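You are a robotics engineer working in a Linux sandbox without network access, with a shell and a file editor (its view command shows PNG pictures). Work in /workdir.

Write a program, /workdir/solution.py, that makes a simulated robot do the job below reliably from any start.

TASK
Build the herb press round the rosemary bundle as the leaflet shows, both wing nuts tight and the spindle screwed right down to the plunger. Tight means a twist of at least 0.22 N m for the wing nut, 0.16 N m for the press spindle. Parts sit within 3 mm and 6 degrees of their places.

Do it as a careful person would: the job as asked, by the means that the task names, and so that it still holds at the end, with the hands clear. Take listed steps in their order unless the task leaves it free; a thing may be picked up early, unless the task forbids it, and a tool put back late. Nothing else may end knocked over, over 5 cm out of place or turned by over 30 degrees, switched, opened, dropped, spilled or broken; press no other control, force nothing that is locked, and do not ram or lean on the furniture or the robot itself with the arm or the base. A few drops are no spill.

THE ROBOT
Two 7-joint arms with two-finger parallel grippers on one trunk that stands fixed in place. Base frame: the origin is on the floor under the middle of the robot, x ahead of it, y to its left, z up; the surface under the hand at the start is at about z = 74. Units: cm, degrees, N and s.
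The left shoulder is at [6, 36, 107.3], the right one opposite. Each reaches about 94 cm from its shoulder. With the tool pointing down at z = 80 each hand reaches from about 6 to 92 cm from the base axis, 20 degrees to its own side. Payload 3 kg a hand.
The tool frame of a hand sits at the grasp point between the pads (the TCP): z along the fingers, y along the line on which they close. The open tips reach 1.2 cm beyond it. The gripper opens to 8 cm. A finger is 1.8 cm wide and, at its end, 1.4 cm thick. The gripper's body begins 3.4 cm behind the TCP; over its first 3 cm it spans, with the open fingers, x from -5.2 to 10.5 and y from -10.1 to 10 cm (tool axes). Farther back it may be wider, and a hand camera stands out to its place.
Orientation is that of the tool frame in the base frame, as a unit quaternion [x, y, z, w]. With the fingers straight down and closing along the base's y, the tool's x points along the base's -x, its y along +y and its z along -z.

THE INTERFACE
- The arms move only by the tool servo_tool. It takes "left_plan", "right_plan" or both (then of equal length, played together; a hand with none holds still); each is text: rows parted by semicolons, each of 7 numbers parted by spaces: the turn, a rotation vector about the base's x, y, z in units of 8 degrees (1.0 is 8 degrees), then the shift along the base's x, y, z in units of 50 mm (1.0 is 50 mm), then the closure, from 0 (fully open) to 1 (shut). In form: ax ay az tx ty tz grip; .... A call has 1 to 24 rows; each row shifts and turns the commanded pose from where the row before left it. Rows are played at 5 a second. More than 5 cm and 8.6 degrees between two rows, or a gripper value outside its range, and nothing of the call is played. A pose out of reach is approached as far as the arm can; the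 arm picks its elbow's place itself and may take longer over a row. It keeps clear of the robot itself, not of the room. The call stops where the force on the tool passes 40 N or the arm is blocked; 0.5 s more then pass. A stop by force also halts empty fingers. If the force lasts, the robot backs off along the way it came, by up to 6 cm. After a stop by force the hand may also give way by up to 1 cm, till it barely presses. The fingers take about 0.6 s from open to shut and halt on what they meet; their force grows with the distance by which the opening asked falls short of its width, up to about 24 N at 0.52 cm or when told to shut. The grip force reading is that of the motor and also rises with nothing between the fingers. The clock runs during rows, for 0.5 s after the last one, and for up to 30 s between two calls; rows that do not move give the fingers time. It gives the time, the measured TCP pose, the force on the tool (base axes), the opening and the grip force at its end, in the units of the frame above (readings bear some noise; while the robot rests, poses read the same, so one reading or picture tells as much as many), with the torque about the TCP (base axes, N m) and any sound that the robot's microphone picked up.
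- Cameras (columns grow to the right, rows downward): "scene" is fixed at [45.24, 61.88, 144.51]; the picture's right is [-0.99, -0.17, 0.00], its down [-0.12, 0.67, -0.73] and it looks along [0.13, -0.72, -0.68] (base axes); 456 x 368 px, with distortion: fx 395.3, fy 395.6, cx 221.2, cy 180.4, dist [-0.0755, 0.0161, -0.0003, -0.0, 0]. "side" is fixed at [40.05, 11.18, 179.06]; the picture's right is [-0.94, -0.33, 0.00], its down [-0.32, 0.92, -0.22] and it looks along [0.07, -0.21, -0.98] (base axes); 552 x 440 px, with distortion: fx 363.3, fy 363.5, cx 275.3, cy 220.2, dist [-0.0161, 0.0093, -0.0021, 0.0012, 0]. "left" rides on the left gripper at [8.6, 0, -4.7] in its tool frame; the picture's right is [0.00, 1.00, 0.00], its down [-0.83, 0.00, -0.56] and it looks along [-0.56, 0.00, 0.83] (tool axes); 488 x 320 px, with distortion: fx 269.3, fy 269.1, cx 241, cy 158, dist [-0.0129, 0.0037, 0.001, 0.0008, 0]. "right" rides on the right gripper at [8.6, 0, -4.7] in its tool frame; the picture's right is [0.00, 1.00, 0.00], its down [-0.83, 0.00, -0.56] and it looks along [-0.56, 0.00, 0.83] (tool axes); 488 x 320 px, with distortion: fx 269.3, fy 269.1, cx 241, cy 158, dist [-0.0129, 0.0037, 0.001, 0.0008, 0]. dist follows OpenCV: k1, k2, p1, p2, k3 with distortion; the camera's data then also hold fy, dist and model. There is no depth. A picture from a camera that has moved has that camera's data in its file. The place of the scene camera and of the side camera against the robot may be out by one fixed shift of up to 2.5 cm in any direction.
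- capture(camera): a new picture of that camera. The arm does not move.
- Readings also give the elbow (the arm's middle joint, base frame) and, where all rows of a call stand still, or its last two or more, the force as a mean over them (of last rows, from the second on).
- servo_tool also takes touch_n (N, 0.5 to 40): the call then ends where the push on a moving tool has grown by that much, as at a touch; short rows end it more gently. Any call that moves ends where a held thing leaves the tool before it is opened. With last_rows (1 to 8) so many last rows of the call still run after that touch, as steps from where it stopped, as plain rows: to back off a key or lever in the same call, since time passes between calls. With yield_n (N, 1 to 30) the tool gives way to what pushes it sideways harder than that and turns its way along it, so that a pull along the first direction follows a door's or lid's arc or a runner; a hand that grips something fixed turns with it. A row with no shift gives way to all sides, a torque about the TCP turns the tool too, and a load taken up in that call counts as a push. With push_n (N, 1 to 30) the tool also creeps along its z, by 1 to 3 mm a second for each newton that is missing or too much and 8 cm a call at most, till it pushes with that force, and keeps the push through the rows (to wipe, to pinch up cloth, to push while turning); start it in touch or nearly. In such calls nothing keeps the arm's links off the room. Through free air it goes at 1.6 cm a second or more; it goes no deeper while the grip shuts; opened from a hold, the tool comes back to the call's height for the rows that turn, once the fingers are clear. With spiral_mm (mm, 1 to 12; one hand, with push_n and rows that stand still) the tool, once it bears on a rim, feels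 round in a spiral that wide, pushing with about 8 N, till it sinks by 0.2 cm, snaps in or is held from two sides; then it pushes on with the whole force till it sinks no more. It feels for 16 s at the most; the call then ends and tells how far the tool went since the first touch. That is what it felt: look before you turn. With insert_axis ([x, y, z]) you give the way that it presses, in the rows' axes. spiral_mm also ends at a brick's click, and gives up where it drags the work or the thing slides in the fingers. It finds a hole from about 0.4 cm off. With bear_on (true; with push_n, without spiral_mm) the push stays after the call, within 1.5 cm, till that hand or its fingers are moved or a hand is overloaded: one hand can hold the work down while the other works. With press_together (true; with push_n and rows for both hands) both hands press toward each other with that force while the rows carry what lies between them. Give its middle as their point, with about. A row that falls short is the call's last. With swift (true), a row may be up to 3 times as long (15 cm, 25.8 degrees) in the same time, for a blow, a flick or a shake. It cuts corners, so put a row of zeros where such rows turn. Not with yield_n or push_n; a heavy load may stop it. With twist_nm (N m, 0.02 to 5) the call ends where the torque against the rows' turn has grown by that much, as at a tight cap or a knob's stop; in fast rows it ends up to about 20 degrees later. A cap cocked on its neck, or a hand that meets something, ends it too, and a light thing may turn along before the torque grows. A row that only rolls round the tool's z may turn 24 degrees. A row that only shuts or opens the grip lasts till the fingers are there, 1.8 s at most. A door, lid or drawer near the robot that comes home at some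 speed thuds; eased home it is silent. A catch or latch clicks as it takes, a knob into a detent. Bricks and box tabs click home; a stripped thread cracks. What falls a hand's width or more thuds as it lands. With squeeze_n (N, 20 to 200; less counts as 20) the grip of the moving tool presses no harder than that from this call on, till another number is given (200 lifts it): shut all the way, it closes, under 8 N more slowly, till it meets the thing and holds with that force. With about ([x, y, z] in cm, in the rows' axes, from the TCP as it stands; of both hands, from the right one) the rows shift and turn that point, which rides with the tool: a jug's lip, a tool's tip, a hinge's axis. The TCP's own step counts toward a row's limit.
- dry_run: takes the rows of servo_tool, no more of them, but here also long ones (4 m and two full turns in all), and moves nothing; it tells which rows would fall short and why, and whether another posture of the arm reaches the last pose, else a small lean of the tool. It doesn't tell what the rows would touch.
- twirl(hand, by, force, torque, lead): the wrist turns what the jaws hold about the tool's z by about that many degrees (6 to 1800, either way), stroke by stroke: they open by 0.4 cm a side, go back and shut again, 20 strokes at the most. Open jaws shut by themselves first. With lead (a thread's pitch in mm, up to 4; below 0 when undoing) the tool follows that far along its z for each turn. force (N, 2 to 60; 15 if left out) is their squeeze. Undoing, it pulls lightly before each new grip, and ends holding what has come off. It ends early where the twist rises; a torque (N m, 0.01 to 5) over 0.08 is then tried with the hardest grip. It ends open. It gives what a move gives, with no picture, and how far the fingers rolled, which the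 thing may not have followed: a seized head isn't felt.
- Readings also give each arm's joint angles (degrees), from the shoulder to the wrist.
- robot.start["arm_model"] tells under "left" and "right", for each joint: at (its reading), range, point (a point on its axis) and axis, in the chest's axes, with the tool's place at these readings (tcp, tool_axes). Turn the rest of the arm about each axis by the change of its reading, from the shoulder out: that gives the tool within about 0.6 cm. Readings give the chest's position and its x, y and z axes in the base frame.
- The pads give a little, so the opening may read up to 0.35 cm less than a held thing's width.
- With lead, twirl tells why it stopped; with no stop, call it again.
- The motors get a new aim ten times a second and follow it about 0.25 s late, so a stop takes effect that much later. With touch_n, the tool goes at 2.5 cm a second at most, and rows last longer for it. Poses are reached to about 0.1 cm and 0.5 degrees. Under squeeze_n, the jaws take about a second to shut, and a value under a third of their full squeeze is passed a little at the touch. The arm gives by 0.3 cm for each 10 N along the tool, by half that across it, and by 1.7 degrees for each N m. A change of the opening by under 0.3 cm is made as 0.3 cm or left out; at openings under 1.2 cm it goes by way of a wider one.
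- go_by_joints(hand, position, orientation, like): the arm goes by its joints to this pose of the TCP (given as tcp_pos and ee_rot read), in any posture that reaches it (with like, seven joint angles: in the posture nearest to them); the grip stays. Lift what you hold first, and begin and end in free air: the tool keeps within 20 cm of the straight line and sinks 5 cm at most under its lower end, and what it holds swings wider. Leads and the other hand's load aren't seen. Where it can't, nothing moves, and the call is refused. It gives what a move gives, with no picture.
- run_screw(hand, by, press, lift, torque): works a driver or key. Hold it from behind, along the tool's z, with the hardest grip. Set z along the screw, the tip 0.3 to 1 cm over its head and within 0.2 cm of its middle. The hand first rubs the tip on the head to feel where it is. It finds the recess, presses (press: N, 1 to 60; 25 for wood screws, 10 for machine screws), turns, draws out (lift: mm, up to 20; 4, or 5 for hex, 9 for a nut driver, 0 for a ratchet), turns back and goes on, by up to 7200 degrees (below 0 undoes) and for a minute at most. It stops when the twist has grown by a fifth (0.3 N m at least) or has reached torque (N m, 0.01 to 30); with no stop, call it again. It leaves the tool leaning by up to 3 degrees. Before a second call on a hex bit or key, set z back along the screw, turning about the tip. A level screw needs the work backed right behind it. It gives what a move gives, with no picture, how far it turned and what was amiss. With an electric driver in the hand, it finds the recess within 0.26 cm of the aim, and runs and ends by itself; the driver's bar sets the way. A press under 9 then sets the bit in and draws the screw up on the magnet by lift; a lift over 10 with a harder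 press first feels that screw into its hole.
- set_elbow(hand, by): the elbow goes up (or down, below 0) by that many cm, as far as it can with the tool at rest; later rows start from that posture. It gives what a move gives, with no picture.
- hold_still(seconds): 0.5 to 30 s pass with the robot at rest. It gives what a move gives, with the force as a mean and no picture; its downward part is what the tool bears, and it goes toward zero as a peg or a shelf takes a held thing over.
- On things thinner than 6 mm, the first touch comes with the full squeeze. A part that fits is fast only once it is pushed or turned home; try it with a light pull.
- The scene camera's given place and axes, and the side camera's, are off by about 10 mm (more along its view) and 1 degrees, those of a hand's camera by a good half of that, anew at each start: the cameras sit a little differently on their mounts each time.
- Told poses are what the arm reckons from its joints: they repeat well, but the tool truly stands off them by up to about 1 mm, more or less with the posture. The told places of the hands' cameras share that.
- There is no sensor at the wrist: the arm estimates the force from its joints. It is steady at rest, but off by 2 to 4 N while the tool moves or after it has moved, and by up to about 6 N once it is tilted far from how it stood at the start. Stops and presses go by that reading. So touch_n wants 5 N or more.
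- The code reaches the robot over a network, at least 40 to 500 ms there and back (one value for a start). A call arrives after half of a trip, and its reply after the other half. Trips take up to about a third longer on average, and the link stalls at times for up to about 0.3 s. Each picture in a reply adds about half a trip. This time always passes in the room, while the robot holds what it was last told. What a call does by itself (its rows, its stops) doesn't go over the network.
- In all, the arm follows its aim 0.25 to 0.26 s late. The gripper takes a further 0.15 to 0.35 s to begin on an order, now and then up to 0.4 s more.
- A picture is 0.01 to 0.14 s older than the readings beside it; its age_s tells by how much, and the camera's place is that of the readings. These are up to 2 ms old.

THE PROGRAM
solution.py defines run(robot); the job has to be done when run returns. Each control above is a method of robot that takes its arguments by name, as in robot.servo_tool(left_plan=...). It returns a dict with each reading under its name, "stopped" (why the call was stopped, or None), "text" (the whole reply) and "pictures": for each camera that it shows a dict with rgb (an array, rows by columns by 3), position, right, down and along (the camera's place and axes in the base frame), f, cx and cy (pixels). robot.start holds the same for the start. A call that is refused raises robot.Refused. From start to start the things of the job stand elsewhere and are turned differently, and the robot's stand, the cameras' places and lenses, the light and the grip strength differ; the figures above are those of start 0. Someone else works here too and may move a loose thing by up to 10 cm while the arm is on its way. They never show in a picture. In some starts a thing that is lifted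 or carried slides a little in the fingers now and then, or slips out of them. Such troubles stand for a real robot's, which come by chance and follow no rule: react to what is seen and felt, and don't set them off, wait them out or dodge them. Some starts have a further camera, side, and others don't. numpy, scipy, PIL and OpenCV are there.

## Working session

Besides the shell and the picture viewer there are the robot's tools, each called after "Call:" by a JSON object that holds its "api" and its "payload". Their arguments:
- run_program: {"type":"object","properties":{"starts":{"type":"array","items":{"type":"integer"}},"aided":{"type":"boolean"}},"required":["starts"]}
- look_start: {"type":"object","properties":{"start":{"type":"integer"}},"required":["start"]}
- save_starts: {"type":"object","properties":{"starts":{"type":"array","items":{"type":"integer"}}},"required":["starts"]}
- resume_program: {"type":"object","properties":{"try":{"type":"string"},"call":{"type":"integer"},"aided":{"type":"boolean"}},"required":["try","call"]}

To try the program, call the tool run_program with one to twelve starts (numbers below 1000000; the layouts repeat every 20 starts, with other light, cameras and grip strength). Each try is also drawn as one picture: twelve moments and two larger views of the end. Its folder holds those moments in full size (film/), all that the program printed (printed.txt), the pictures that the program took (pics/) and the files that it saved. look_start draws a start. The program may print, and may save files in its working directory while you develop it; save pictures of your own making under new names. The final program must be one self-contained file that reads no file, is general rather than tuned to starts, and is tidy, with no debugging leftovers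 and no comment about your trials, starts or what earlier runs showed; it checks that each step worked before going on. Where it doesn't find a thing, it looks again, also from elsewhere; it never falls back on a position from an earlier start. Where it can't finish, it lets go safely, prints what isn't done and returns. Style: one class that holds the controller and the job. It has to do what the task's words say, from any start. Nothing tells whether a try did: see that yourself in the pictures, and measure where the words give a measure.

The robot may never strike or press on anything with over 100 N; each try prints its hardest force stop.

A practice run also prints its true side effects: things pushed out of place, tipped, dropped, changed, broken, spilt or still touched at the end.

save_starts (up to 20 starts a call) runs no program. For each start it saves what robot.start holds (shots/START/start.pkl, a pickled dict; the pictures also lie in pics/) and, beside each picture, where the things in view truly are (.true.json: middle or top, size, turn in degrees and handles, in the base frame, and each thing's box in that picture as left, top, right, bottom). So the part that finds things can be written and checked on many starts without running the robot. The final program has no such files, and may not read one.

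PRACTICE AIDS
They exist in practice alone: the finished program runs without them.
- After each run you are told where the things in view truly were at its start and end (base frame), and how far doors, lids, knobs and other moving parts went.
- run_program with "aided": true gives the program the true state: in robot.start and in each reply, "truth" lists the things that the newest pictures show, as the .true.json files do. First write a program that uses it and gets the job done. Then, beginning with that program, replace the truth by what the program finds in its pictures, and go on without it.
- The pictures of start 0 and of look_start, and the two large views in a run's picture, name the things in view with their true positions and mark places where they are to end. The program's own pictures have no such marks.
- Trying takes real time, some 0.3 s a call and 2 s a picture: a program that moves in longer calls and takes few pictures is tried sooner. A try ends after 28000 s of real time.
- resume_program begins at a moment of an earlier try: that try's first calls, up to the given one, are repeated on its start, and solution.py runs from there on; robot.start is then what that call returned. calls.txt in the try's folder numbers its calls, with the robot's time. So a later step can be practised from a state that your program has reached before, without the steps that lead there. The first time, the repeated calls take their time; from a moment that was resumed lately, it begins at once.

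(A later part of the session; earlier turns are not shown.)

Call:
{"api": "run_program", "payload": {"starts": [0,2,5], "aided": true}}

```text
start 0: the program ran to its end; ended at 397 s after 257 calls; force stops 1, the hardest at 40 N; side effects: press bar is still touched; picture: runs/016_start0/film.png
truly, at the start (base frame, cm): press base middle [67.1, -14.5, 81.5], turned 77.0 degrees; drip pan middle [47.1, 20.8, 76.4], turned -82.0 degrees; drain disc middle [72.7, 10.5, 75.8], turned 24.0 degrees; sieve tube middle [60.8, 27.9, 77.8], turned 63.0 degrees; rosemary bundle middle [69.9, 19.7, 77.3], turned 152.0 degrees; red plunger middle [63.9, 8.5, 76.5], turned -78.0 degrees; wooden crossbar middle [49.8, -44.9, 75.7], turned -86.0 degrees; black sleeve middle [67.2, -35.6, 80.3], turned -86.0 degrees; black sleeve middle [67.7, -42.6, 80.3], turned -86.0 degrees; wing nut middle [61.2, -33.8, 75.6], turned -163.0 degrees; wing nut middle [61.7, -42.4, 75.6], turned 18.0 degrees; press spindle middle [77.1, -46.2, 76.0], turned 22.0 degrees; parts board middle [60.8, -45.1, 76.1], turned -86.0 degrees; parts board middle [59.1, 16.7, 74.4], turned -78.0 degrees
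truly, at the end (base frame, cm): press base middle [64.4, -13.5, 81.5], turned 75.0 degrees; drip pan middle [64.4, -13.4, 77.2], turned -91.0 degrees; drain disc middle [64.5, -13.4, 77.0], turned -18.0 degrees; sieve tube middle [64.6, -13.4, 80.2], turned 64.0 degrees; rosemary bundle middle [64.7, -13.3, 79.7], turned 63.0 degrees; red plunger middle [64.6, -13.5, 83.9], turned -149.0 degrees; wooden crossbar middle [49.8, -44.9, 81.7], turned -86.0 degrees; black sleeve middle [62.4, -21.0, 81.1], turned -99.0 degrees; black sleeve middle [66.4, -5.9, 81.1], turned -113.0 degrees; wing nut middle [60.9, -33.9, 75.6], turned -163.0 degrees; wing nut middle [61.4, -42.5, 75.6], turned 18.0 degrees; press spindle middle [76.9, -45.1, 76.0], turned 79.0 degrees; parts board middle [60.8, -45.1, 76.1], turned -86.0 degrees; folded teal t-shirt middle [65.3, 59.6, 76.9], turned -89.0 degrees; folded grey t-shirt middle [67.0, 60.1, 74.9], turned -91.0 degrees
CRASH NTER_LINEAR, borderMode=cv2.BORDER_REPLICATE)
           ~~~~~~~~~^^^^^^^^^^^^^^^^^^^^^^^^^^^^^^^^^^^^^^^^^^^^^^^^^^^^^^^^^^^^^^^^^^^^^^^^^^^^^^^^^^^^^^^^^^^
cv2.error: OpenCV(4.12.0) /io/opencv/modules/imgproc/src/imgwarp.cpp:1703: error: (-215:Assertion failed) !_map1.empty() in function 'remap'


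t 396.8 real 1146

start 2: the program ran to its end; ended at 443 s after 293 calls; force stops 1, the hardest at 40 N; side effects: none; picture: runs/016_start2/film.png
truly, at the start (base frame, cm): press base middle [59.2, 6.9, 81.5], turned -162.0 degrees; drip pan middle [41.6, 32.2, 76.4], turned 89.0 degrees; drain disc middle [61.1, 45.4, 75.8], turned 11.0 degrees; sieve tube middle [52.5, 36.2, 77.8], turned -72.0 degrees; rosemary bundle middle [61.4, 36.2, 77.3], turned -134.0 degrees; red plunger middle [61.3, 27.1, 76.5], turned 116.0 degrees; wooden crossbar middle [44.9, -23.6, 75.7], turned 104.0 degrees; black sleeve middle [63.3, -22.2, 80.3], turned -99.0 degrees; black sleeve middle [62.2, -29.1, 80.3], turned -99.0 degrees; wing nut middle [54.5, -18.2, 75.6], turned -127.0 degrees; wing nut middle [56.0, -29.5, 75.6], turned -130.0 degrees; press spindle middle [72.4, -31.3, 75.9], turned 174.0 degrees; parts board middle [55.0, -30.0, 76.1], turned -99.0 degrees; parts board middle [51.7, 36.3, 74.4], turned -90.0 degrees
truly, at the end (base frame, cm): press base middle [59.2, 6.8, 81.5], turned -162.0 degrees; drip pan middle [59.2, 6.9, 77.2], turned 103.0 degrees; drain disc middle [59.1, 6.9, 77.0], turned 79.0 degrees; sieve tube middle [59.0, 6.9, 80.2], turned -60.0 degrees; rosemary bundle middle [58.9, 6.9, 79.7], turned -99.0 degrees; red plunger middle [59.0, 7.0, 83.9], turned 145.0 degrees; wooden crossbar middle [59.3, 6.9, 87.5], turned 18.0 degrees; black sleeve middle [66.6, 9.2, 81.1], turned -92.0 degrees; black sleeve middle [51.8, 4.5, 81.1], turned -83.0 degrees; wing nut middle [67.1, -20.5, 75.6], turned 15.0 degrees; wing nut middle [56.0, -29.9, 75.6], turned -131.0 degrees; press spindle middle [72.3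, -31.6, 75.9], turned -138.0 degrees; parts board middle [51.7, 36.3, 74.4], turned -90.0 degrees; parts board middle [55.1, -30.2, 76.1], turned -99.0 degrees; folded teal t-shirt middle [60.4, 74.6, 76.9], turned -89.0 degrees; folded grey t-shirt middle [62.1, 75.1, 74.9], turned -91.0 degrees
Not done: there is no place to put the nut down. In place so far: drip pan, drain disc, sieve tube, rosemary bundle, plunger, sleeve, sleeve, crossbar.
t 443.0 real 1198

start 5: the program ran to its end; ended at 523 s after 329 calls; force stops 0; side effects: none; picture: runs/016_start5/film.png
truly, at the start (base frame, cm): press base middle [58.5, -14.2, 81.5], turned 140.0 degrees; drip pan middle [47.6, 12.5, 76.4], turned 35.0 degrees; drain disc middle [54.7, 24.3, 75.8], turned -148.0 degrees; sieve tube middle [64.4, 20.7, 77.8], turned -66.0 degrees; rosemary bundle middle [61.5, 13.8, 77.3], turned -102.0 degrees; red plunger middle [62.0, 4.3, 76.5], turned 59.0 degrees; wooden crossbar middle [47.8, -45.8, 75.7], turned 88.0 degrees; black sleeve middle [67.1, -32.7, 80.3], turned -87.0 degrees; black sleeve middle [67.5, -39.7, 80.3], turned -87.0 degrees; wing nut middle [54.7, -39.5, 75.6], turned -101.0 degrees; wing nut middle [58.1, -41.7, 75.9], turned -87.0 degrees; press spindle middle [65.9, -56.1, 76.0], turned -27.0 degrees; parts board middle [60.7, -42.1, 76.1], turned -87.0 degrees; parts board middle [58.8, 15.4, 74.4], turned -102.0 degrees; leaflet middle [91.6, -5.1, 87.3], turned -95.0 degrees
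truly, at the end (base frame, cm): press base middle [58.5, -14.3, 81.5], turned 140.0 degrees; drip pan middle [58.5, -14.2, 77.2], turned 27.0 degrees; drain disc middle [58.5, -14.1, 77.0], turned -163.0 degrees; sieve tube middle [58.5, -14.0, 80.2], turned -93.0 degrees; rosemary bundle middle [58.5, -14.1, 79.7], turned -118.0 degrees; red plunger middle [58.5, -14.0, 83.9], turned 50.0 degrees; wooden crossbar middle [58.5, -14.2, 87.5], turned 141.0 degrees; black sleeve middle [52.6, -9.2, 81.1], turned -80.0 degrees; black sleeve middle [64.5, -19.3, 81.1], turned -77.0 degrees; wing nut middle [54.8, -39.5, 75.6], turned -100.0 degrees; wing nut middle [58.1, -41.7, 75.9], turned -87.0 degrees; press spindle middle [65.9, -56.1, 76.0], turned -29.0 degrees; parts board middle [60.7, -42.1, 76.1], turned -87.0 degrees; folded teal t-shirt middle [65.3, 59.6, 76.9], turned -89.0 degrees; folded grey t-shirt middle [67.0, 60.1, 74.9], turned -91.0 degrees
Not done: there is no place to put the nut down. In place so far: drip pan, drain disc, sieve tube, rosemary bundle, plunger, sleeve, sleeve, crossbar.
t 523.4 real 1781
```

```bash
cd /workdir && cut -c1-260 runs/016_start0/out.txt
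```

```text
> first_look t=0.0 n=0
  > survey <function HerbPress.first_look.<locals>.take at 0x7fd7a4e3fa60> t=0.0 n=0
    . 1 l1  p=[40.94, 3.12, 109.29] F=[0.0, 0.0, 0.1] M=0.0 w=8.0 g=0.1 q7=21.9  
    . 2 r1  p=[50.78, -40.44, 100.05] F=[0.4, 0.7, 1.1] M=-0.28 w=8.0 g=0.1 q7=-6.0  
  < survey = list16 
< first_look = None 
    base [67.07 -14.49 81.45] tilt 0.0 sc 1.05 ERR [-0.03 0.01 -0.05] ttilt 0 yaw 77/77
    left board [59.13 16.77 74.40] tilt 0.0 sc 1.05
    right board [60.83 -45.00 76.15] tilt 0.0 sc 0.76
    pan [47.13 20.85 76.33] tilt 0.0 sc 1.03 ERR [0.03 0.05 -0.07] ttilt 0 yaw 0/-82
    disc [72.73 10.47 75.83] tilt 0.0 sc 1.10 ERR [0.03 -0.03 0.03] ttilt 0 yaw 10/24
    bundle [69.99 19.71 77.32] tilt 0.0 sc 0.80 ERR [0.09 0.01 0.02] ttilt 0 yaw -23/152
    plunger [63.93 8.50 76.54] tilt 0.0 sc 1.14 ERR [0.03 -0.00 0.04] ttilt 0 yaw 28/-78
    tube [60.89 27.93 77.73] tilt 0.0 sc 1.00 ERR [0.09 0.03 -0.07] ttilt 0 yaw 3/63
    sleeve [67.59 -42.56 80.16] tilt 0.0 sc 1.22 ERR [-0.11 0.04 -0.14] ttilt 0 yaw -16/-86
    sleeve [67.09 -35.59 80.20] tilt 0.0 sc 1.25 ERR [-0.11 0.01 -0.10] ttilt 0 yaw -11/-86
    crossbar [49.72 -44.82 75.65] tilt 0.0 sc 1.12 ERR [-0.08 0.08 -0.05] ttilt 0 yaw 94/-86
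    spindle [77.23 -46.14 76.00] tilt 70.0 sc 0.91 ERR [0.13 0.06 -0.00] ttilt 68 yaw -79/22
    nut [61.60 -42.35 75.65] tilt 89.4 sc 0.90 ERR [-0.10 0.05 0.05] ttilt 90 yaw 18/18
    nut [61.14 -33.78 75.65] tilt 91.5 sc 0.91 ERR [-0.06 0.02 0.05] ttilt 90 yaw -163/-163
> bring_base_near t=32.7 n=27
  - wanted_shift  = [-2.00 1.00 0.00] 
  - plan base [67.07 -14.49 81.45] tilt 0.0 sc 1.05 ERR [-0.03 0.01 -0.05] ttilt 0 yaw 77/77 list13 = way(r [62.2 -11.9 76.9] lean 0 roll -6 str 53 glean 0 at [0.0 5.5 2.9] cost 0.9) 
  > grasp base [67.07 -14.49 81.45] tilt 0.0 sc 1.05 ERR [-0.03 0.01 -0.05] ttilt 0 yaw 77/77 way(r [62.2 -11.9 76.9] lean 0 roll -6 str 53 glean 0 at [0.0 5.5 2.9] cost 0.9) t=32.7 n=28
    - confirm base [67.07 -14.47 81.35] tilt 0.0 sc 1.05 ERR [-0.03 0.03 -0.15] ttilt 0 yaw 77/77 view16 = True base [67.07 -14.47 81.35] tilt 0.0 sc 1.05 ERR [-0.03 0.03 -0.15] ttilt 0 yaw 77/77 rate 1.07
    . 32 r1  p=[62.23, -11.87, 81.33] F=[1.3, 1.3, 0.5] M=-0.03 w=2.01 g=0.1 q7=-18.2  
    . 33 r10 {'touch_n': 9} p=[62.25, -11.86, 76.85] F=[1.5, 0.6, -0.3] M=0.01 w=2.01 g=0.0 q7=-15.8  
    . 34 r1 {'squeeze_n': 200} p=[62.27, -11.88, 76.85] F=[2.5, -0.6, -0.1] M=-0.11 w=0.68 g=23.9 q7=-15.6  
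  < grasp = True 
  . 36 r1  p=[59.65, -10.85, 76.86] F=[2.5, 1.1, 0.2] M=-0.17 w=1.98 g=0.0 q7=-12.6  
  > look_round [64.56 -13.49 77.90] 30 t=82.1 n=37
  < look_round = list3 
  - follow_press list3 = None base [64.46 -13.44 81.35] tilt 0.0 sc 1.05 ERR [-0.04 -0.04 -0.15] ttilt 0 yaw 76/76 fit 0.49
  - wanted_shift  = [0.00 0.00 0.00] 
< bring_base_near = None 
> install pan [47.13 20.85 76.33] tilt 0.0 sc 1.03 ERR [0.03 0.05 -0.07] ttilt 0 yaw 0/-82 on base [0.0 0.0 1.6] t=92.7 n=43
  - plan pan [47.13 20.85 76.33] tilt 0.0 sc 1.03 ERR [0.03 0.05 -0.07] ttilt 0 yaw 0/-82 list326 = way(l [42.4 19.5 77.3] lean 0 roll -5 str 32 glean 0 at [0.0 5.0 2.6] cost 0.3) 
  > grasp pan [47.13 20.85 76.33] tilt 0.0 sc 1.03 ERR [0.03 0.05 -0.07] ttilt 0 yaw 0/-82 way(l [42.4 19.5 77.3] lean 0 roll -5 str 32 glean 0 at [0.0 5.0 2.6] cost 0.3) t=92.7 n=45
    - confirm pan [47.15 20.80 76.43] tilt 0.0 sc 1.03 ERR [0.05 -0.00 0.03] ttilt 0 yaw -3/-82 view20 = True pan [47.15 20.80 76.43] tilt 0.0 sc 1.03 ERR [0.05 -0.00 0.03] ttilt 0 yaw -3/-82 rate 1.07
    . 49 l1  p=[42.23, 19.82, 81.96] F=[-0.9, -0.1, 0.3] M=0.17 w=2.62 g=0.1 q7=-51.8  
    . 50 l10 {'touch_n': 9} p=[42.31, 19.9, 77.43] F=[0.0, 0.9, -0.5] M=0.13 w=2.62 g=0.1 q7=-48.4  
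    . 51 l1 {'squeeze_n': 200} p=[42.31, 19.9, 77.42] F=[-0.1, 0.1, 0.1] M=0.17 w=0.36 g=23.9 q7=-48.3  
  < grasp = True 
  - measure_load view21 = True pan [47.12 20.79 82.40] tilt 0.5 sc 1.03 ERR [0.12 -0.11 -0.00] ttilt 1 yaw -3/-80 held [-0.05 4.95 2.68] ax [-0.01 0.00 -1.00] x [-0.26 0.96 0.00] [1.14, 1.14]
  > put on base [0.0 0.0 1.6] t=111.6 n=53
    - measure_load view22 = True pan [64.52 -13.41 79.06] tilt 0.2 sc 1.03 ERR [0.02 -0.11 -0.04] ttilt 0 yaw -14/-91 held [-0.03 4.95 2.68] ax [-0.01 0.00 -1.00] x [-0.26 0.96 0.01] [1.15, 1.15]
    - follow_press list1 = None base [64.50 -13.47 81.35] tilt 0.0 sc 1.05 ERR [0.00 -0.07 -0.15] ttilt 0 yaw 76/76 fit 0.67
    . 57 l1  p=[59.61, -13.54, 79.49] F=[0.4, 0.6, -1.8] M=0.13 w=0.36 g=24.0 q7=-38.0  
    > insert left [59.54 -13.54 78.16] on base [0.0 0.0 1.6] t=117.9 n=57
        . 58 l8 {'touch_n': 6} p=[59.62, -13.57, 78.22] F=[1.0, 0.2, 2.1] M=0.16 w=0.36 g=24.1 q7=-37.9  
      - lower left 78.16 = 0.06 
    < insert = True 
  < put = True 
  > let_go on base [0.0 0.0 1.6] t=120.1 n=58
    . 59 l1  p=[59.61, -13.56, 78.22] F=[0.8, 0.7, -0.4] M=0.17 w=2.56 g=0.0 q7=-37.9  
    . 61 l1  p=[59.55, -13.53, 85.05] F=[-0.8, 0.9, -1.0] M=0.04 w=7.96 g=0.0 q7=-38.4  
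    - follow_press list1 = None base [64.54 -13.51 81.35] tilt 0.0 sc 1.05 ERR [0.04 -0.11 -0.15] ttilt 0 yaw 76/76 fit 0.74
    - confirm pan [64.51 -13.42 77.25] tilt 0.0 sc 1.03 ERR [0.01 -0.02 0.05] ttilt 0 yaw -15/-90 view23 = True pan [64.51 -13.42 77.25] tilt 0.0 sc 1.03 ERR [0.01 -0.02 0.05] ttilt 0 yaw -15/-90 rate 1.19
  < let_go = None 
< install = None 
> install disc [72.73 10.47 75.83] tilt 0.0 sc 1.10 ERR [0.03 -0.03 0.03] ttilt 0 yaw 10/24 on pan [0.0 0.0 0.4] t=125.6 n=62
  - plan disc [72.73 10.47 75.83] tilt 0.0 sc 1.10 ERR [0.03 -0.03 0.03] ttilt 0 yaw 10/24 list117 = way(l [72.7 10.5 77.0] lean 0 roll 31 str 63 glean 0 at [0.0 0.0 2.2] cost 0.0) 
  > grasp disc [72.73 10.47 75.83] tilt 0.0 sc 1.10 ERR [0.03 -0.03 0.03] ttilt 0 yaw 10/24 way(l [72.7 10.5 77.0] lean 0 roll 31 str 63 glean 0 at [0.0 0.0 2.2] cost 0.0) t=125.6 n=64
    - confirm disc [72.73 10.50 75.82] tilt 0.0 sc 1.10 ERR [0.03 -0.00 0.02] ttilt 0 yaw 13/24 view24 = True disc [72.73 10.50 75.82] tilt 0.0 sc 1.10 ERR [0.03 -0.00 0.02] ttilt 0 yaw 13/24 rate 1.12
    . 67 l1  p=[72.7, 10.54, 81.44] F=[0.8, 0.2, -0.3] M=0.12 w=7.96 g=0.1 q7=-9.2  
    . 68 l9 {'touch_n': 9} p=[72.73, 10.45, 76.98] F=[-0.5, 0.3, -0.9] M=0.07 w=7.96 g=0.1 q7=-9.1  
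    . 69 l1 {'squeeze_n': 200} p=[72.73, 10.46, 76.99] F=[-0.4, 0.4, -0.8] M=0.07 w=5.87 g=23.9 q7=-9.1  
  < grasp = True 
  - measure_load view25 = True disc [72.82 10.50 81.84] tilt 0.7 sc 1.10 ERR [0.12 -0.10 0.04] ttilt 0 yaw 13/24 held [-0.06 0.00 2.19] ax [0.01 -0.00 -1.00] x [-0.71 0.71 -0.01] [1.02, 1.02]
  > put on pan [0.0 0.0 0.4] t=137.5 n=71
    - measure_load view26 = True disc [64.51 -13.53 81.20] tilt 0.9 sc 1.10 ERR [0.01 -0.13 -0.00] ttilt 1 yaw -29/-17 held [-0.10 -0.02 2.24] ax [0.03 0.00 -1.00] x [-0.71 0.71 -0.02] [0.95, 0.95]
    - follow_press list1 = None base [64.50 -13.46 81.35] tilt 0.0 sc 1.05 ERR [0.00 -0.06 -0.15] ttilt 0 yaw 76/76 fit 0.72
    - confirm pan [64.53 -13.44 77.10] tilt 0.0 sc 1.00 ERR [0.03 -0.04 -0.10] ttilt 0 yaw -13/-90 view26 = True pan [64.53 -13.44 77.10] tilt 0.0 sc 1.00 ERR [0.03 -0.04 -0.10] ttilt 0 yaw -13/-90 rate 1.03
    . 75 l1  p=[64.51, -13.35, 81.86] F=[-0.5, 0.3, -1.4] M=0.18 w=5.87 g=24.3 q7=-27.0  
    > insert left [64.53 -13.40 78.14] on pan [0.0 0.0 0.4] t=143.0 n=75
        . 76 l17 {'touch_n': 6} p=[64.54, -13.41, 78.26] F=[-0.6, 0.2, 1.9] M=0.3 w=5.87 g=24.1 q7=-27.1  
      - lower left 78.14 = 0.12 
    < insert = True 
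  < put = True 
  > let_go on pan [0.0 0.0 0.4] t=147.0 n=76
    . 77 l1  p=[64.57, -13.42, 78.31] F=[0.0, -0.9, 3.4] M=0.01 w=6.46 g=0.1 q7=-27.3  
    . 79 l1  p=[64.48, -13.36, 84.99] F=[-0.6, -0.7, -1.5] M=0.06 w=7.98 g=0.1 q7=-27.3  
    - follow_press list1 = None base [64.51 -13.48 81.35] tilt 0.0 sc 1.05 ERR [0.01 -0.08 -0.15] ttilt 0 yaw 76/76 fit 0.71
    - confirm disc [64.59 -13.42 77.06] tilt 0.0 sc 1.10 ERR [-0.01 -0.02 0.06] ttilt 0 yaw -28/-17 view27 = True disc [64.59 -13.42 77.06] tilt 0.0 sc 1.10 ERR [-0.01 -0.02 0.06] ttilt 0 yaw -28/-17 rate 1.22
  < let_go = None 
< install = None 
> install tube [60.89 27.93 77.73] tilt 0.0 sc 1.00 ERR [0.09 0.03 -0.07] ttilt 0 yaw 3/63 on disc [0.0 0.0 1.2] t=150.9 n=80
  - plan tube [60.89 27.93 77.73] tilt 0.0 sc 1.00 ERR [0.09 0.03 -0.07] ttilt 0 yaw 3/63 list185 = way(l [60.9 27.9 80.1] lean 0 roll -3 str 47 glean 0 at [0.0 0.0 5.4] cost 0.0) 
  > grasp tube [60.89 27.93 77.73] tilt 0.0 sc 1.00 ERR [0.09 0.03 -0.07] ttilt 0 yaw 3/63 way(l [60.9 27.9 80.1] lean 0 roll -3 str 47 glean 0 at [0.0 0.0 5.4] cost 0.0) t=150.9 n=82
    - confirm tube [60.88 27.91 77.76] tilt 0.0 sc 1.00 ERR [0.08 0.01 -0.04] ttilt 0 yaw 2/63 view28 = True tube [60.88 27.91 77.76] tilt 0.0 sc 1.00 ERR [0.08 0.01 -0.04] ttilt 0 yaw 2/63 rate 1.07
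    . 85 l1  p=[60.83, 27.88, 84.63] F=[0.2, -0.1, -0.3] M=0.17 w=7.58 g=0.2 q7=-47.7  
    . 86 l10 {'touch_n': 9} p=[60.82, 27.85, 80.12] F=[-0.6, 0.4, -0.7] M=0.17 w=7.58 g=0.0 q7=-47.1  
    . 87 l1 {'squeeze_n': 200} p=[60.81, 27.85, 80.12] F=[-0.6, 0.3, -0.6] M=0.17 w=4.94 g=23.6 q7=-47.1  
  < grasp = True 
  - measure_load view29 = True tube [60.86 27.84 83.82] tilt 0.4 sc 1.00 ERR [0.06 -0.06 0.02] ttilt 0 yaw 2/64 held [-0.00 0.01 5.31] ax [0.01 -0.00 -1.00] x [-0.50 0.87 -0.00] [1.05, 1.05]
  > put on disc [0.0 0.0 1.2] t=163.9 n=89
    - measure_load view30 = True tube [64.67 -13.41 82.56] tilt 0.2 sc 1.00 ERR [0.07 -0.01 0.06] ttilt 0 yaw 2/64 held [0.01 0.01 5.30] ax [0.01 -0.00 -1.00] x [-0.50 0.87 -0.00] [1.09, 1.09]
    - follow_press list1 = None base [64.51 -13.44 81.35] tilt 0.0 sc 1.05 ERR [0.01 -0.04 -0.15] ttilt 0 yaw 76/76 fit 0.77
    - confirm disc [64.60 -13.44 76.95] tilt 0.0 sc 1.00 ERR [-0.00 -0.04 -0.05] ttilt 0 yaw -27/-17 view30 = True disc [64.60 -13.44 76.95] tilt 0.0 sc 1.00 ERR [-0.00 -0.04 -0.05] ttilt 0 yaw -27/-17 rate 1.1
    > insert left [64.62 -13.48 82.40] on disc [0.0 0.0 1.2] t=170.4 n=93
        . 94 l11 {'touch_n': 6} p=[64.65, -13.49, 82.57] F=[0.1, 1.3, -1.5] M=0.12 w=4.94 g=23.4 q7=-12.1 STOP stopped in row 11 (left hand): the force on the tool changed by as much as was asked; 
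      - lower left 82.40 = 0.17 
    < insert = True 
  < put = True 
  > let_go on disc [0.0 0.0 1.2] t=173.4 n=94
    . 95 l1  p=[64.65, -13.49, 82.57] F=[0.2, 1.0, -1.8] M=0.13 w=6.63 g=0.1 q7=-12.1  
    . 97 l1  p=[64.61, -13.42, 89.53] F=[-0.1, 0.1, -1.1] M=0.15 w=8.0 g=0.1 q7=-12.4  
    - follow_press list1 = None base [64.52 -13.45 81.35] tilt 0.0 sc 1.05 ERR [0.02 -0.05 -0.15] ttilt 0 yaw 76/76 fit 0.74
    - confirm tube [64.63 -13.46 80.23] tilt 0.0 sc 1.00 ERR [0.03 -0.06 0.03] ttilt 0 yaw 3/65 view31 = True tube [64.63 -13.46 80.23] tilt 0.0 sc 1.00 ERR [0.03 -0.06 0.03] ttilt 0 yaw 3/65 rate 1.15
  < let_go = None 
< install = None 
> install bundle [69.99 19.71 77.32] tilt 0.0 sc 0.80 ERR [0.09 0.01 0.02] ttilt 0 yaw -23/152 on tube [0.0 0.0 0.0] t=177.7 n=98
  > find bundle [69.99 19.71 77.32] tilt 0.0 sc 0.80 ERR [0.09 0.01 0.02] ttilt 0 yaw -23/152 t=177.7 n=98
    > look_closer bundle [69.99 19.71 77.32] tilt 0.0 sc 0.80 ERR [0.09 0.01 0.02] ttilt 0 yaw -23/152 list13 t=177.7 n=98
      > look_round [69.99 19.71 77.32] 21.11 t=177.7 n=98
      < look_round = list3 
      - follow_press list3 = None base [64.40 -13.59 81.35] tilt 0.0 sc 1.05 ERR [-0.10 -0.19 -0.15] ttilt 0 yaw 75/76 fit 0.65
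    < look_closer = bundle [69.97 19.72 77.32] tilt 0.4 sc 0.81 ERR [0.07 0.02 0.02] ttilt 0 yaw 1/152 
  < find = None bundle [69.98 19.72 77.33] tilt 0.0 sc 1.00 ERR [0.08 0.02 0.03] ttilt 0 yaw 0/152
  - plan bundle [69.98 19.72 77.33] tilt 0.0 sc 1.00 ERR [0.08 0.02 0.03] ttilt 0 yaw 0/152 list144 = way(l [70.0 19.7 79.4] lean 0 roll -1 str 58 glean 0 at [0.0 0.0 4.6] cost 0.0) 
  > grasp bundle [69.98 19.72 77.33] tilt 0.0 sc 1.00 ERR [0.08 0.02 0.03] ttilt 0 yaw 0/152 way(l [70.0 19.7 79.4] lean 0 roll -1 str 58 glean 0 at [0.0 0.0 4.6] cost 0.0) t=187.3 n=106
    - confirm bundle [69.98 19.72 77.32] tilt 0.0 sc 1.00 ERR [0.08 0.02 0.02] ttilt 0 yaw 1/152 view35 = True bundle [69.98 19.72 77.32] tilt 0.0 sc 1.00 ERR [0.08 0.02 0.02] ttilt 0 yaw 1/152 rate 0.81
    . 109 l1  p=[69.97, 19.68, 83.94] F=[-0.6, 0.5, 0.5] M=0.0 w=6.8 g=0.1 q7=-39.9  
    . 110 l10 {'touch_n': 9} p=[69.95, 19.75, 79.38] F=[-0.6, 0.4, -0.6] M=0.14 w=6.8 g=0.0 q7=-39.4  
    . 111 l1 {'squeeze_n': 20} p=[69.95, 19.75, 79.38] F=[-0.4, 0.4, -0.7] M=0.15 w=4.01 g=18.9 q7=-39.4  
  < grasp = True 
  - measure_load view36 = True bundle [69.94 19.65 83.57] tilt 4.9 sc 1.00 ERR [0.04 -0.15 0.27] ttilt 0 yaw 1/152 held [-0.31 -0.03 4.32] ax [0.08 0.01 -1.00] x [-0.50 0.87 -0.04] [0.88, 0.88]
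  > put on tube [0.0 0.0 0.0] t=200.7 n=113
    - measure_load view37 = True bundle [64.55 -13.71 87.10] tilt 0.7 sc 1.00 ERR [-0.15 -0.11 0.30] ttilt 5 yaw -87/65 held [-0.34 0.01 4.34] ax [0.08 -0.00 -1.00] x [-0.50 0.87 -0.04] [0.84, 0.84]
    - follow_press list1 = None base [64.48 -13.42 81.35] tilt 0.0 sc 1.05 ERR [-0.02 -0.02 -0.15] ttilt 0 yaw 76/76 fit 0.74
    - confirm tube [64.59 -13.46 80.10] tilt 0.0 sc 1.00 ERR [-0.01 -0.06 -0.10] ttilt 0 yaw 3/65 view37 = True tube [64.59 -13.46 80.10] tilt 0.0 sc 1.00 ERR [-0.01 -0.06 -0.10] ttilt 0 yaw 3/65 rate 0.98
    > insert left [64.58 -13.46 84.35] on tube [0.0 0.0 0.0] t=207.2 n=117
        . 118 l19 {'touch_n': 6} p=[64.59, -13.52, 84.56] F=[0.0, 0.6, -0.4] M=0.15 w=4.01 g=18.6 q7=-93.7 STOP stopped in row 19 (left hand): the force on the tool changed by as much as was asked; 
      - lower left 84.35 = 0.21 
    < insert = True 
  < put = True 
  > let_go on tube [0.0 0.0 0.0] t=212.0 n=118
    . 119 l1  p=[64.59, -13.52, 84.55] F=[0.6, 0.0, -0.6] M=0.17 w=6.8 g=0.1 q7=-93.7  
    . 121 l1  p=[64.52, -13.49, 91.53] F=[-0.4, 0.6, -1.3] M=-0.12 w=8.0 g=0.1 q7=-94.8  
    - follow_press list1 = None base [64.49 -13.42 81.35] tilt 0.0 sc 1.05 ERR [-0.01 -0.02 -0.15] ttilt 0 yaw 76/76 fit 0.77
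    - confirm bundle [64.78 -13.24 79.73] tilt 0.0 sc 1.00 ERR [0.08 -0.04 0.03] ttilt 0 yaw -87/64 view38 = True bundle [64.78 -13.24 79.73] tilt 0.0 sc 1.00 ERR [0.08 -0.04 0.03] ttilt 0 yaw -87/64 rate 1.09
  < let_go = None 
< install = None 
> install plunger [63.93 8.50 76.54] tilt 0.0 sc 1.14 ERR [0.03 -0.00 0.04] ttilt 0 yaw 28/-78 on tube [0.0 0.0 5.0] t=216.3 n=122
  - plan plunger [63.93 8.50 76.54] tilt 0.0 sc 1.14 ERR [0.03 -0.00 0.04] ttilt 0 yaw 28/-78 list213 = way(l [63.9 8.5 77.9] lean 0 roll -7 str 56 glean 0 at [0.0 0.0 3.1] cost 0.0) 
  > grasp plunger [63.93 8.50 76.54] tilt 0.0 sc 1.14 ERR [0.03 -0.00 0.04] ttilt 0 yaw 28/-78 way(l [63.9 8.5 77.9] lean 0 roll -7 str 56 glean 0 at [0.0 0.0 3.1] cost 0.0) t=216.3 n=124
    - confirm plunger [63.95 8.50 76.55] tilt 0.0 sc 1.14 ERR [0.05 -0.00 0.05] ttilt 0 yaw 28/-78 view39 = True plunger [63.95 8.50 76.55] tilt 0.0 sc 1.14 ERR [0.05 -0.00 0.05] ttilt 0 yaw 28/-78 rate 1.18
    . 127 l1  p=[63.92, 8.56, 82.54] F=[1.0, 0.0, 0.0] M=0.21 w=4.83 g=0.1 q7=-43.3  
    . 128 l10 {'touch_n': 9} p=[63.93, 8.56, 77.95] F=[0.3, 0.0, -1.2] M=0.07 w=4.83 g=0.0 q7=-42.4  
< truncated lines 151-178 >
...50
      unreachable r [62.6 -21.0 86.6] lean 0 roll -74 str 50
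      unreachable r [62.6 -21.0 86.6] lean 0 roll -59 str 50
      unreachable r [62.6 -21.0 86.6] lean 0 roll -44 str 50
      unreachable r [62.6 -21.0 86.6] lean 0 roll -74 str 50
      unreachable r [62.6 -21.0 86.6] lean 0 roll -59 str 50
      unreachable r [62.6 -21.0 86.6] lean 0 roll -44 str 50
      unreachable r [62.6 -21.0 86.6] lean 0 roll -74 str 50
      unreachable r [62.6 -21.0 86.6] lean 0 roll -59 str 50
      unreachable r [62.6 -21.0 86.6] lean 0 roll -44 str 50
      unreachable r [62.6 -21.0 86.6] lean 0 roll -74 str 50
      unreachable r [62.6 -21.0 86.6] lean 0 roll -59 str 50
      unreachable r [62.6 -21.0 86.6] lean 0 roll -44 str 50
      unreachable r [62.6 -21.0 86.6] lean 0 roll -74 str 50
      unreachable r [62.6 -21.0 86.6] lean 0 roll -59 str 50
      unreachable r [62.6 -21.0 86.6] lean 0 roll -44 str 50
      unreachable r [62.6 -21.0 86.6] lean 0 roll -74 str 50
      unreachable r [62.6 -21.0 86.6] lean 0 roll -59 str 50
      unreachable r [62.6 -21.0 86.6] lean 0 roll -44 str 50
      unreachable r [62.6 -21.0 86.6] lean 0 roll -74 str 50
      unreachable r [62.6 -21.0 86.6] lean 0 roll -59 str 50
      unreachable r [62.6 -21.0 86.6] lean 0 roll -44 str 50
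      unreachable r [62.6 -21.0 86.6] lean 0 roll -74 str 50
      unreachable r [62.6 -21.0 86.6] lean 0 roll -59 str 50
      unreachable r [62.6 -21.0 86.6] lean 0 roll -44 str 50
      unreachable r [62.6 -21.0 86.6] lean 0 roll -74 str 50
  - plan sleeve [67.09 -35.59 80.20] tilt 0.0 sc 1.25 ERR [-0.11 0.01 -0.10] ttilt 0 yaw -11/-86 list95 = None 
  - plan sleeve [67.09 -35.59 80.20] tilt 0.0 sc 1.25 ERR [-0.11 0.01 -0.10] ttilt 0 yaw -11/-86 list95 = way(r [67.1 -35.6 85.3] lean 0 roll 4 str 52 glean 0 at [0.0 0.0 10.6] cost 0.3) 
  > grasp sleeve [67.09 -35.59 80.20] tilt 0.0 sc 1.25 ERR [-0.11 0.01 -0.10] ttilt 0 yaw -11/-86 way(r [67.1 -35.6 85.3] lean 0 roll 4 str 52 glean 0 at [0.0 0.0 10.6] cost 0.3) t=243.8 n=182
    - confirm sleeve [67.11 -35.58 80.29] tilt 0.0 sc 1.25 ERR [-0.09 0.02 -0.01] ttilt 0 yaw -9/-86 view43 = True sleeve [67.11 -35.58 80.29] tilt 0.0 sc 1.25 ERR [-0.09 0.02 -0.01] ttilt 0 yaw -9/-86 rate 1.17
    . 186 r1  p=[67.09, -35.52, 89.88] F=[2.1, 1.5, 1.2] M=-0.06 w=4.58 g=0.1 q7=-38.4  
    . 187 r10 {'touch_n': 9} p=[67.08, -35.56, 85.39] F=[1.7, 0.8, 0.2] M=0.02 w=4.58 g=0.0 q7=-36.4  
    . 188 r1 {'squeeze_n': 200} p=[67.08, -35.56, 85.4] F=[1.6, 0.9, 0.0] M=0.03 w=1.84 g=23.8 q7=-36.4  
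  < grasp = True 
  - measure_load view44 = True sleeve [67.10 -35.48 86.16] tilt 0.3 sc 1.25 ERR [0.00 0.02 -0.14] ttilt 0 yaw -9/-86 held [-0.05 0.03 10.67] ax [0.00 -0.00 -1.00] x [-0.50 -0.87 0.00] [1.36, 1.36]
  > set_down t=266.7 n=190
    > put on right board [-9.0 -4.0 0.8] t=266.7 n=190
      . 193 r1  p=[65.53, -53.78, 87.14] F=[1.3, 0.5, 20.9] M=0.06 w=1.75 g=24.1 q7=-60.6  
      - measure_load view45 = True sleeve [65.50 -53.84 81.95] tilt 1.7 sc 1.25 ERR [-0.00 0.06 -1.85] ttilt 0 yaw -5/-103 held [0.26 0.04 10.68] ax [-0.03 -0.00 -1.00] x [-0.50 -0.87 0.02] [1.1, 1.1]
      - follow_press list1 = None base [64.48 -13.44 81.35] tilt 0.0 sc 1.05 ERR [-0.02 -0.04 -0.15] ttilt 0 yaw 76/76 fit 0.77
      > insert right [65.43 -53.71 85.49] on right board [-9.0 -4.0 0.8] t=272.7 n=195
          . 196 r5 {'touch_n': 6} p=[65.5, -53.78, 85.87] F=[1.7, 1.7, -0.1] M=-0.06 w=1.77 g=23.9 q7=-62.4 STOP stopped in row 3 (right hand): the force on the tool changed by as much as was asked; 
        - lower right 85.49 = 0.38 
      < insert = True 
    < put = True 
    > let_go on right board [-9.0 -4.0 0.8] t=273.9 n=196
      . 197 r1  p=[65.52, -53.79, 85.9] F=[1.5, 1.9, -0.1] M=-0.05 w=4.56 g=0.1 q7=-62.4  
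      . 199 r1  p=[65.46, -53.69, 92.95] F=[1.2, 0.9, -0.4] M=-0.02 w=7.96 g=0.0 q7=-65.0  
      - follow_press list1 = None base [64.52 -13.29 81.35] tilt 0.0 sc 1.05 ERR [0.02 0.11 -0.15] ttilt 0 yaw 76/76 fit 0.77
      - confirm sleeve [65.51 -53.84 80.44] tilt 0.0 sc 1.25 ERR [0.01 0.06 -3.36] ttilt 0 yaw -5/-102 view46 = True sleeve [65.51 -53.84 80.44] tilt 0.0 sc 1.25 ERR [0.01 0.06 -3.36] ttilt 0 yaw -5/-102 rate 0.92
    < let_go = None 
  < set_down = None 
  - plan sleeve [65.51 -53.84 80.44] tilt 0.0 sc 1.00 ERR [0.01 0.06 -3.36] ttilt 0 yaw -5/-102 list93 = way(r [65.5 -53.8 85.5] lean 0 roll -3 str 53 glean 0 at [0.0 0.0 10.6] cost 0.0) 
  > grasp sleeve [65.51 -53.84 80.44] tilt 0.0 sc 1.00 ERR [0.01 0.06 -3.36] ttilt 0 yaw -5/-102 way(r [65.5 -53.8 85.5] lean 0 roll -3 str 53 glean 0 at [0.0 0.0 10.6] cost 0.0) t=278.2 n=202
    - confirm sleeve [65.45 -53.93 80.55] tilt 0.0 sc 1.00 ERR [-0.05 -0.03 -3.25] ttilt 0 yaw -1/-102 view47 = True sleeve [65.45 -53.93 80.55] tilt 0.0 sc 1.00 ERR [-0.05 -0.03 -3.25] ttilt 0 yaw -1/-102 rate 0.94
    . 205 r1  p=[65.5, -53.94, 90.26] F=[1.2, 1.3, -1.5] M=-0.04 w=4.56 g=0.2 q7=-38.7  
    . 206 r10 {'touch_n': 9} p=[65.51, -53.9, 85.81] F=[0.5, 1.5, 2.5] M=0.08 w=4.56 g=0.1 q7=-37.3  
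    . 207 r1 {'squeeze_n': 200} p=[65.45, -53.87, 85.83] F=[1.1, 1.5, 3.1] M=0.13 w=1.88 g=23.9 q7=-37.4  
  < grasp = True 
  - measure_load view48 = True sleeve [65.49 -53.88 86.75] tilt 3.1 sc 1.00 ERR [0.09 0.12 -2.95] ttilt 0 yaw -1/-101 held [-0.31 -0.01 10.47] ax [0.05 0.00 -1.00] x [-0.86 -0.50 -0.05] [0.89, 0.89]
  > put on base [-7.8 0.0 1.6] t=289.2 n=209
    - measure_load view49 = True sleeve [62.62 -20.88 95.84] tilt 0.7 sc 1.00 ERR [-0.08 0.02 -2.96] ttilt 3 yaw 1/-99 held [-0.18 -0.02 10.46] ax [0.04 0.00 -1.00] x [-0.87 -0.50 -0.03] [0.89, 0.89]
    - follow_press list1 = None base [64.45 -13.47 81.35] tilt 0.0 sc 1.05 ERR [-0.05 -0.07 -0.15] ttilt 0 yaw 76/76 fit 0.77
    . 213 r1  p=[62.74, -20.92, 100.35] F=[1.5, 2.2, -0.8] M=0.03 w=1.88 g=24.5 q7=-9.2  
    > insert right [62.76 -20.93 86.46] on base [-7.8 0.0 1.6] t=294.1 n=213
        . 214 r24 {'touch_n': 6} p=[62.78, -20.92, 91.17] F=[1.6, 2.0, 0.1] M=0.17 w=1.88 g=24.0 q7=-4.9 STOP stopped in row 24 (right hand): the force on the tool changed by as much as was asked; 
      - lower right 86.46 = 4.71 
        . 215 r14 {'touch_n': 6} p=[62.79, -20.87, 91.06] F=[-1.3, -0.1, 0.5] M=-0.1 w=1.88 g=23.6 q7=-4.4 STOP stopped in row 2 (right hand): the force on the tool changed by as much as was asked; 
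      - lower right 86.46 = 4.60 
      . 216 r3 {'push_n': 6, 'spiral_mm': 4, 'insert_axis': [0, 0, -1]} p=[62.42, -20.92, 85.53] F=[1.6, 1.1, -0.1] M=0.02 w=1.88 g=24.2 q7=-2.0 STOP the right tool went since the first touch: [-0.24, 0.01, 0.0] | stops so far: 1, the hardest at 40 N | stopped
    < insert = True 
  < put = True 
  > let_go on base [-7.8 0.0 1.6] t=317.4 n=216
    . 217 r1  p=[62.41, -20.92, 85.53] F=[1.6, 1.2, -0.4] M=0.0 w=4.6 g=0.1 q7=-2.0  stops so far: 1, the hardest at 40 N
    . 219 r1  p=[62.39, -20.97, 92.54] F=[1.9, 1.7, -0.2] M=-0.01 w=8.0 g=0.0 q7=-6.0  stops so far: 1, the hardest at 40 N
    - follow_press list1 = None base [64.39 -13.42 81.35] tilt 0.0 sc 1.05 ERR [-0.01 0.08 -0.15] ttilt 0 yaw 76/75 fit 0.74
    - confirm sleeve [62.40 -20.95 80.93] tilt 0.0 sc 1.00 ERR [-0.00 0.05 -0.17] ttilt 0 yaw 3/-99 view50 = True sleeve [62.40 -20.95 80.93] tilt 0.0 sc 1.00 ERR [-0.00 0.05 -0.17] ttilt 0 yaw 3/-99 rate 1.25
  < let_go = None 
< install = None 
> install sleeve [67.59 -42.56 80.16] tilt 0.0 sc 1.22 ERR [-0.11 0.04 -0.14] ttilt 0 yaw -16/-86 on base [7.8 0.0 1.6] t=321.7 n=220
  - plan sleeve [67.59 -42.56 80.16] tilt 0.0 sc 1.22 ERR [-0.11 0.04 -0.14] ttilt 0 yaw -16/-86 list93 = way(r [67.6 -42.6 85.3] lean 0 roll 5 str 53 glean 0 at [0.0 0.0 10.6] cost 0.0) 
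  > grasp sleeve [67.59 -42.56 80.16] tilt 0.0 sc 1.22 ERR [-0.11 0.04 -0.14] ttilt 0 yaw -16/-86 way(r [67.6 -42.6 85.3] lean 0 roll 5 str 53 glean 0 at [0.0 0.0 10.6] cost 0.0) t=321.7 n=222
    - confirm sleeve [67.60 -42.56 80.25] tilt 0.0 sc 1.22 ERR [-0.10 0.04 -0.05] ttilt 0 yaw -8/-86 view51 = True sleeve [67.60 -42.56 80.25] tilt 0.0 sc 1.22 ERR [-0.10 0.04 -0.05] ttilt 0 yaw -8/-86 rate 1.06
    . 226 r9 {'touch_n': 9} p=[67.65, -42.55, 85.28] F=[1.6, 1.1, 0.5] M=0.2 w=4.6 g=0.0 q7=-44.8  stops so far: 1, the hardest at 40 N
    . 227 r1 {'squeeze_n': 200} p=[67.65, -42.55, 85.3] F=[1.4, 1.2, 0.5] M=0.19 w=1.84 g=24.1 q7=-44.8  stops so far: 1, the hardest at 40 N
  < grasp = True 
  - measure_load view52 = True sleeve [67.65 -42.44 85.88] tilt 4.3 sc 1.22 ERR [-0.05 -0.04 1.08] ttilt 2 yaw -8/-109 held [0.28 -0.00 10.93] ax [-0.08 -0.00 -1.00] x [-0.50 -0.87 0.04] [1.2, 1.2]
  > put on base [7.8 0.0 1.6] t=332.5 n=229
    - measure_load view53 = True sleeve [66.40 -5.78 95.75] tilt 1.1 sc 1.22 ERR [-0.10 -0.08 0.85] ttilt 3 yaw -14/-115 held [0.34 -0.00 11.08] ax [-0.09 0.00 -1.00] x [-0.50 -0.87 0.05] [1.19, 1.19]
    - follow_press list1 = None base [64.37 -13.41 81.35] tilt 0.0 sc 1.05 ERR [-0.03 0.09 -0.15] ttilt 0 yaw 75/75 fit 0.81
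    . 233 r1  p=[65.85, -6.44, 100.99] F=[0.8, 3.1, 2.8] M=0.06 w=1.69 g=23.9 q7=-9.1  stops so far: 1, the hardest at 40 N
    > insert right [65.84 -6.36 87.07] on base [7.8 0.0 1.6] t=337.7 n=233
        . 234 r24 {'touch_n': 6} p=[65.88, -6.44, 100.97] F=[0.5, 2.3, 0.5] M=0.02 w=1.67 g=23.9 q7=-9.1 STOP stops so far: 1, the hardest at 40 N | stopped in row 2 (right hand): the force on the tool changed by as much as was asked; 
      - lower right 87.07 = 13.90 
        . 235 r24 {'touch_n': 6} p=[65.92, -6.39, 100.95] F=[0.6, 0.8, -0.1] M=-0.01 w=1.67 g=24.1 q7=-9.1 STOP stops so far: 1, the hardest at 40 N | stopped in row 2 (right hand): the force on the tool changed by as much as was asked; 
      - lower right 87.07 = 13.88 
      . 236 r3 {'push_n': 6, 'spiral_mm': 4, 'insert_axis': [0, 0, -1]} p=[65.98, -6.41, 92.97] F=[0.9, 1.6, -1.0] M=-0.01 w=1.67 g=23.4 q7=-7.1  the right tool went since the first touch: [0.18, 0.0, -7.95] | stops so far: 1, the hardest at 40 N
        . 237 r15 {'touch_n': 6} p=[65.98, -6.32, 89.57] F=[2.0, 5.0, -1.0] M=-0.06 w=1.67 g=23.9 q7=-6.2 STOP stops so far: 1, the hardest at 40 N | stopped in row 9 (right hand): the force on the tool changed by as much as was asked; 
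      - lower right 87.07 = 2.50 
    < insert = False 
    - measure_load view54 = True sleeve [66.24 -5.93 95.78] tilt 1.5 sc 1.22 ERR [-0.06 0.07 0.38] ttilt 1 yaw -14/-112 held [0.55 -0.03 11.18] ax [-0.12 0.00 -0.99] x [-0.50 -0.87 0.06] [1.26, 1.26]
    - follow_press list1 = None base [64.35 -13.40 81.35] tilt 0.0 sc 1.05 ERR [-0.05 0.10 -0.15] ttilt 0 yaw 75/75 fit 0.81
    . 242 r1  p=[65.89, -6.48, 101.02] F=[1.2, 1.1, -1.6] M=0.08 w=1.67 g=24.3 q7=-10.3  stops so far: 1, the hardest at 40 N
    > insert right [65.80 -6.39 87.17] on base [7.8 0.0 1.6] t=371.1 n=242
        . 243 r24 {'touch_n': 6} p=[65.91, -6.38, 93.14] F=[3.1, 2.7, -1.3] M=-0.06 w=1.67 g=23.9 q7=-7.9 STOP stops so far: 1, the hardest at 40 N | stopped in row 23 (right hand): the force on the tool changed by as much as was asked; 
      - lower right 87.17 = 5.97 
        . 244 r16 {'touch_n': 6} p=[65.96, -6.32, 87.17] F=[3.4, 4.0, 1.5] M=0.13 w=1.67 g=23.3 q7=-5.9  stops so far: 1, the hardest at 40 N
      - lower right 87.17 = 0.00 
    < insert = True 
  < put = True 
  > let_go on base [7.8 0.0 1.6] t=380.3 n=244
    . 245 r1  p=[65.97, -6.32, 87.15] F=[0.8, 0.9, 0.7] M=0.11 w=4.58 g=0.0 q7=-5.9  stops so far: 1, the hardest at 40 N
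    . 247 r1  p=[65.85, -6.47, 94.04] F=[1.3, 1.9, -1.1] M=-0.13 w=7.98 g=0.1 q7=-9.3  stops so far: 1, the hardest at 40 N
    - follow_press list1 = None base [64.40 -13.41 81.35] tilt 0.0 sc 1.05 ERR [0.00 0.09 -0.15] ttilt 0 yaw 76/75 fit 0.76
    - confirm sleeve [66.41 -5.86 80.96] tilt 0.0 sc 1.22 ERR [0.01 0.04 -0.14] ttilt 0 yaw -17/-113 view55 = True sleeve [66.41 -5.86 80.96] tilt 0.0 sc 1.22 ERR [0.01 0.04 -0.14] ttilt 0 yaw -17/-113 rate 1.36
  < let_go = None 
< install = None 
> install crossbar [49.72 -44.82 75.65] tilt 0.0 sc 1.12 ERR [-0.08 0.08 -0.05] ttilt 0 yaw 94/-86 on base [0.0 0.0 12.6] t=384.8 n=248
  - plan crossbar [49.72 -44.82 75.65] tilt 0.0 sc 1.12 ERR [-0.08 0.08 -0.05] ttilt 0 yaw 94/-86 list8 = way(r [49.7 -44.8 76.2] lean 0 roll 61 str 37 glean 0 at [0.0 0.0 1.4] cost 0.6) 
  > grasp crossbar [49.72 -44.82 75.65] tilt 0.0 sc 1.12 ERR [-0.08 0.08 -0.05] ttilt 0 yaw 94/-86 way(r [49.7 -44.8 76.2] lean 0 roll 61 str 37 glean 0 at [0.0 0.0 1.4] cost 0.6) t=384.8 n=250
    - confirm crossbar [49.73 -44.84 75.61] tilt 0.0 sc 1.12 ERR [-0.07 0.06 -0.09] ttilt 0 yaw 94/-86 view56 = True crossbar [49.73 -44.84 75.61] tilt 0.0 sc 1.12 ERR [-0.07 0.06 -0.09] ttilt 0 yaw 94/-86 rate 1.13
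    . 253 r1  p=[49.77, -44.93, 80.66] F=[1.0, 2.2, 0.4] M=0.02 w=5.99 g=0.0 q7=-92.1  stops so far: 1, the hardest at 40 N
    . 254 r10 {'touch_n': 9} p=[49.75, -44.93, 76.13] F=[0.8, 1.6, 0.1] M=0.07 w=5.99 g=0.1 q7=-86.6  stops so far: 1, the hardest at 40 N
    . 255 r1 {'squeeze_n': 200} p=[49.75, -44.92, 76.15] F=[1.0, 1.8, 0.1] M=0.06 w=3.19 g=24.0 q7=-86.6  stops so far: 1, the hardest at 40 N
  < grasp = True 
Traceback (most recent call last):
  File "solution.py", line 1527, in run
    try: _run(robot)
         ~~~~^^^^^^^
  File "solution.py", line 1438, in run
    press.build()
    ~~~~~~~~~~~^^
  File "solution.py", line 1417, in build
    self.install(max(loose, key=lambda part: part.score), target)
    ~~~~~~~~~~~~^^^^^^^^^^^^^^^^^^^^^^^^^^^^^^^^^^^^^^^^^^^^^^^^^
  File "solution.py", line 1477, in g
    try: r=f(self,*a,**k)
           ~^^^^^^^^^^^^^
  File "solution.py", line 1297, in install
    self.carry(part, target)
    ~~~~~~~~~~^^^^^^^^^^^^^^
  File "solution.py", line 1283, in carry
    if not self.pick(part, way):
           ~~~~~~~~~^^^^^^^^^^^
  File "solution.py", line 1189, in pick
    self.measure_load(self.look(way.hand), anyhow=part.kind == "nut" and way.grip.low)
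    ~~~~~~~~~~~~~~~~~^^^^^^^^^^^^^^^^^^^^^^^^^^^^^^^^^^^^^^^^^^^^^^^^^^^^^^^^^^^^^^^^^
  File "solution.py", line 1477, in g
    try: r=f(self,*a,**k)
           ~^^^^^^^^^^^^^
  File "solution.py", line 1082, in measure_load
    other = best_fit(part, [(at[:3, :3], apply(at, part.middle) + slides) for at in poses], [view], (), slack, axes=tool)
  File "solution.py", line 600, in best_fit
    edges, colours = look_scores(part, turn, spots, views)
                     ~~~~~~~~~~~^^^^^^^^^^^^^^^^^^^^^^^^^^
  File "solution.py", line 555, in look_scores
    field = sample(view.fields[1 if coarse or depth < 22 else 0], project(view, world + shifts)[0])
  File "solution.py", line 198, in sample
    return cv2.remap(image, pixels.astype(np.float32), None, cv2.INTER_LINEAR, borderMode=cv2.BORDER_REPLICATE)
           ~~~~~~~~~^^^^^^^^^^^^^^^^^^^^^^^^^^^^^^^^^^^^^^^^^^^^^^^^^^^^^^^^^^^^^^^^^^^^^^^^^^^^^^^^^^^^^^^^^^^
cv2.error: OpenCV(4.12.0) /io/opencv/modules/imgproc/src/imgwarp.cpp:1703: error: (-215:Assertion failed) !_map1.empty() in function 'remap'


end 396.8 real 1146 ['drip pan', 'drain disc', 'sieve tube', 'rosemary bundle', 'plunger', 'sleeve', 'sleeve']
```

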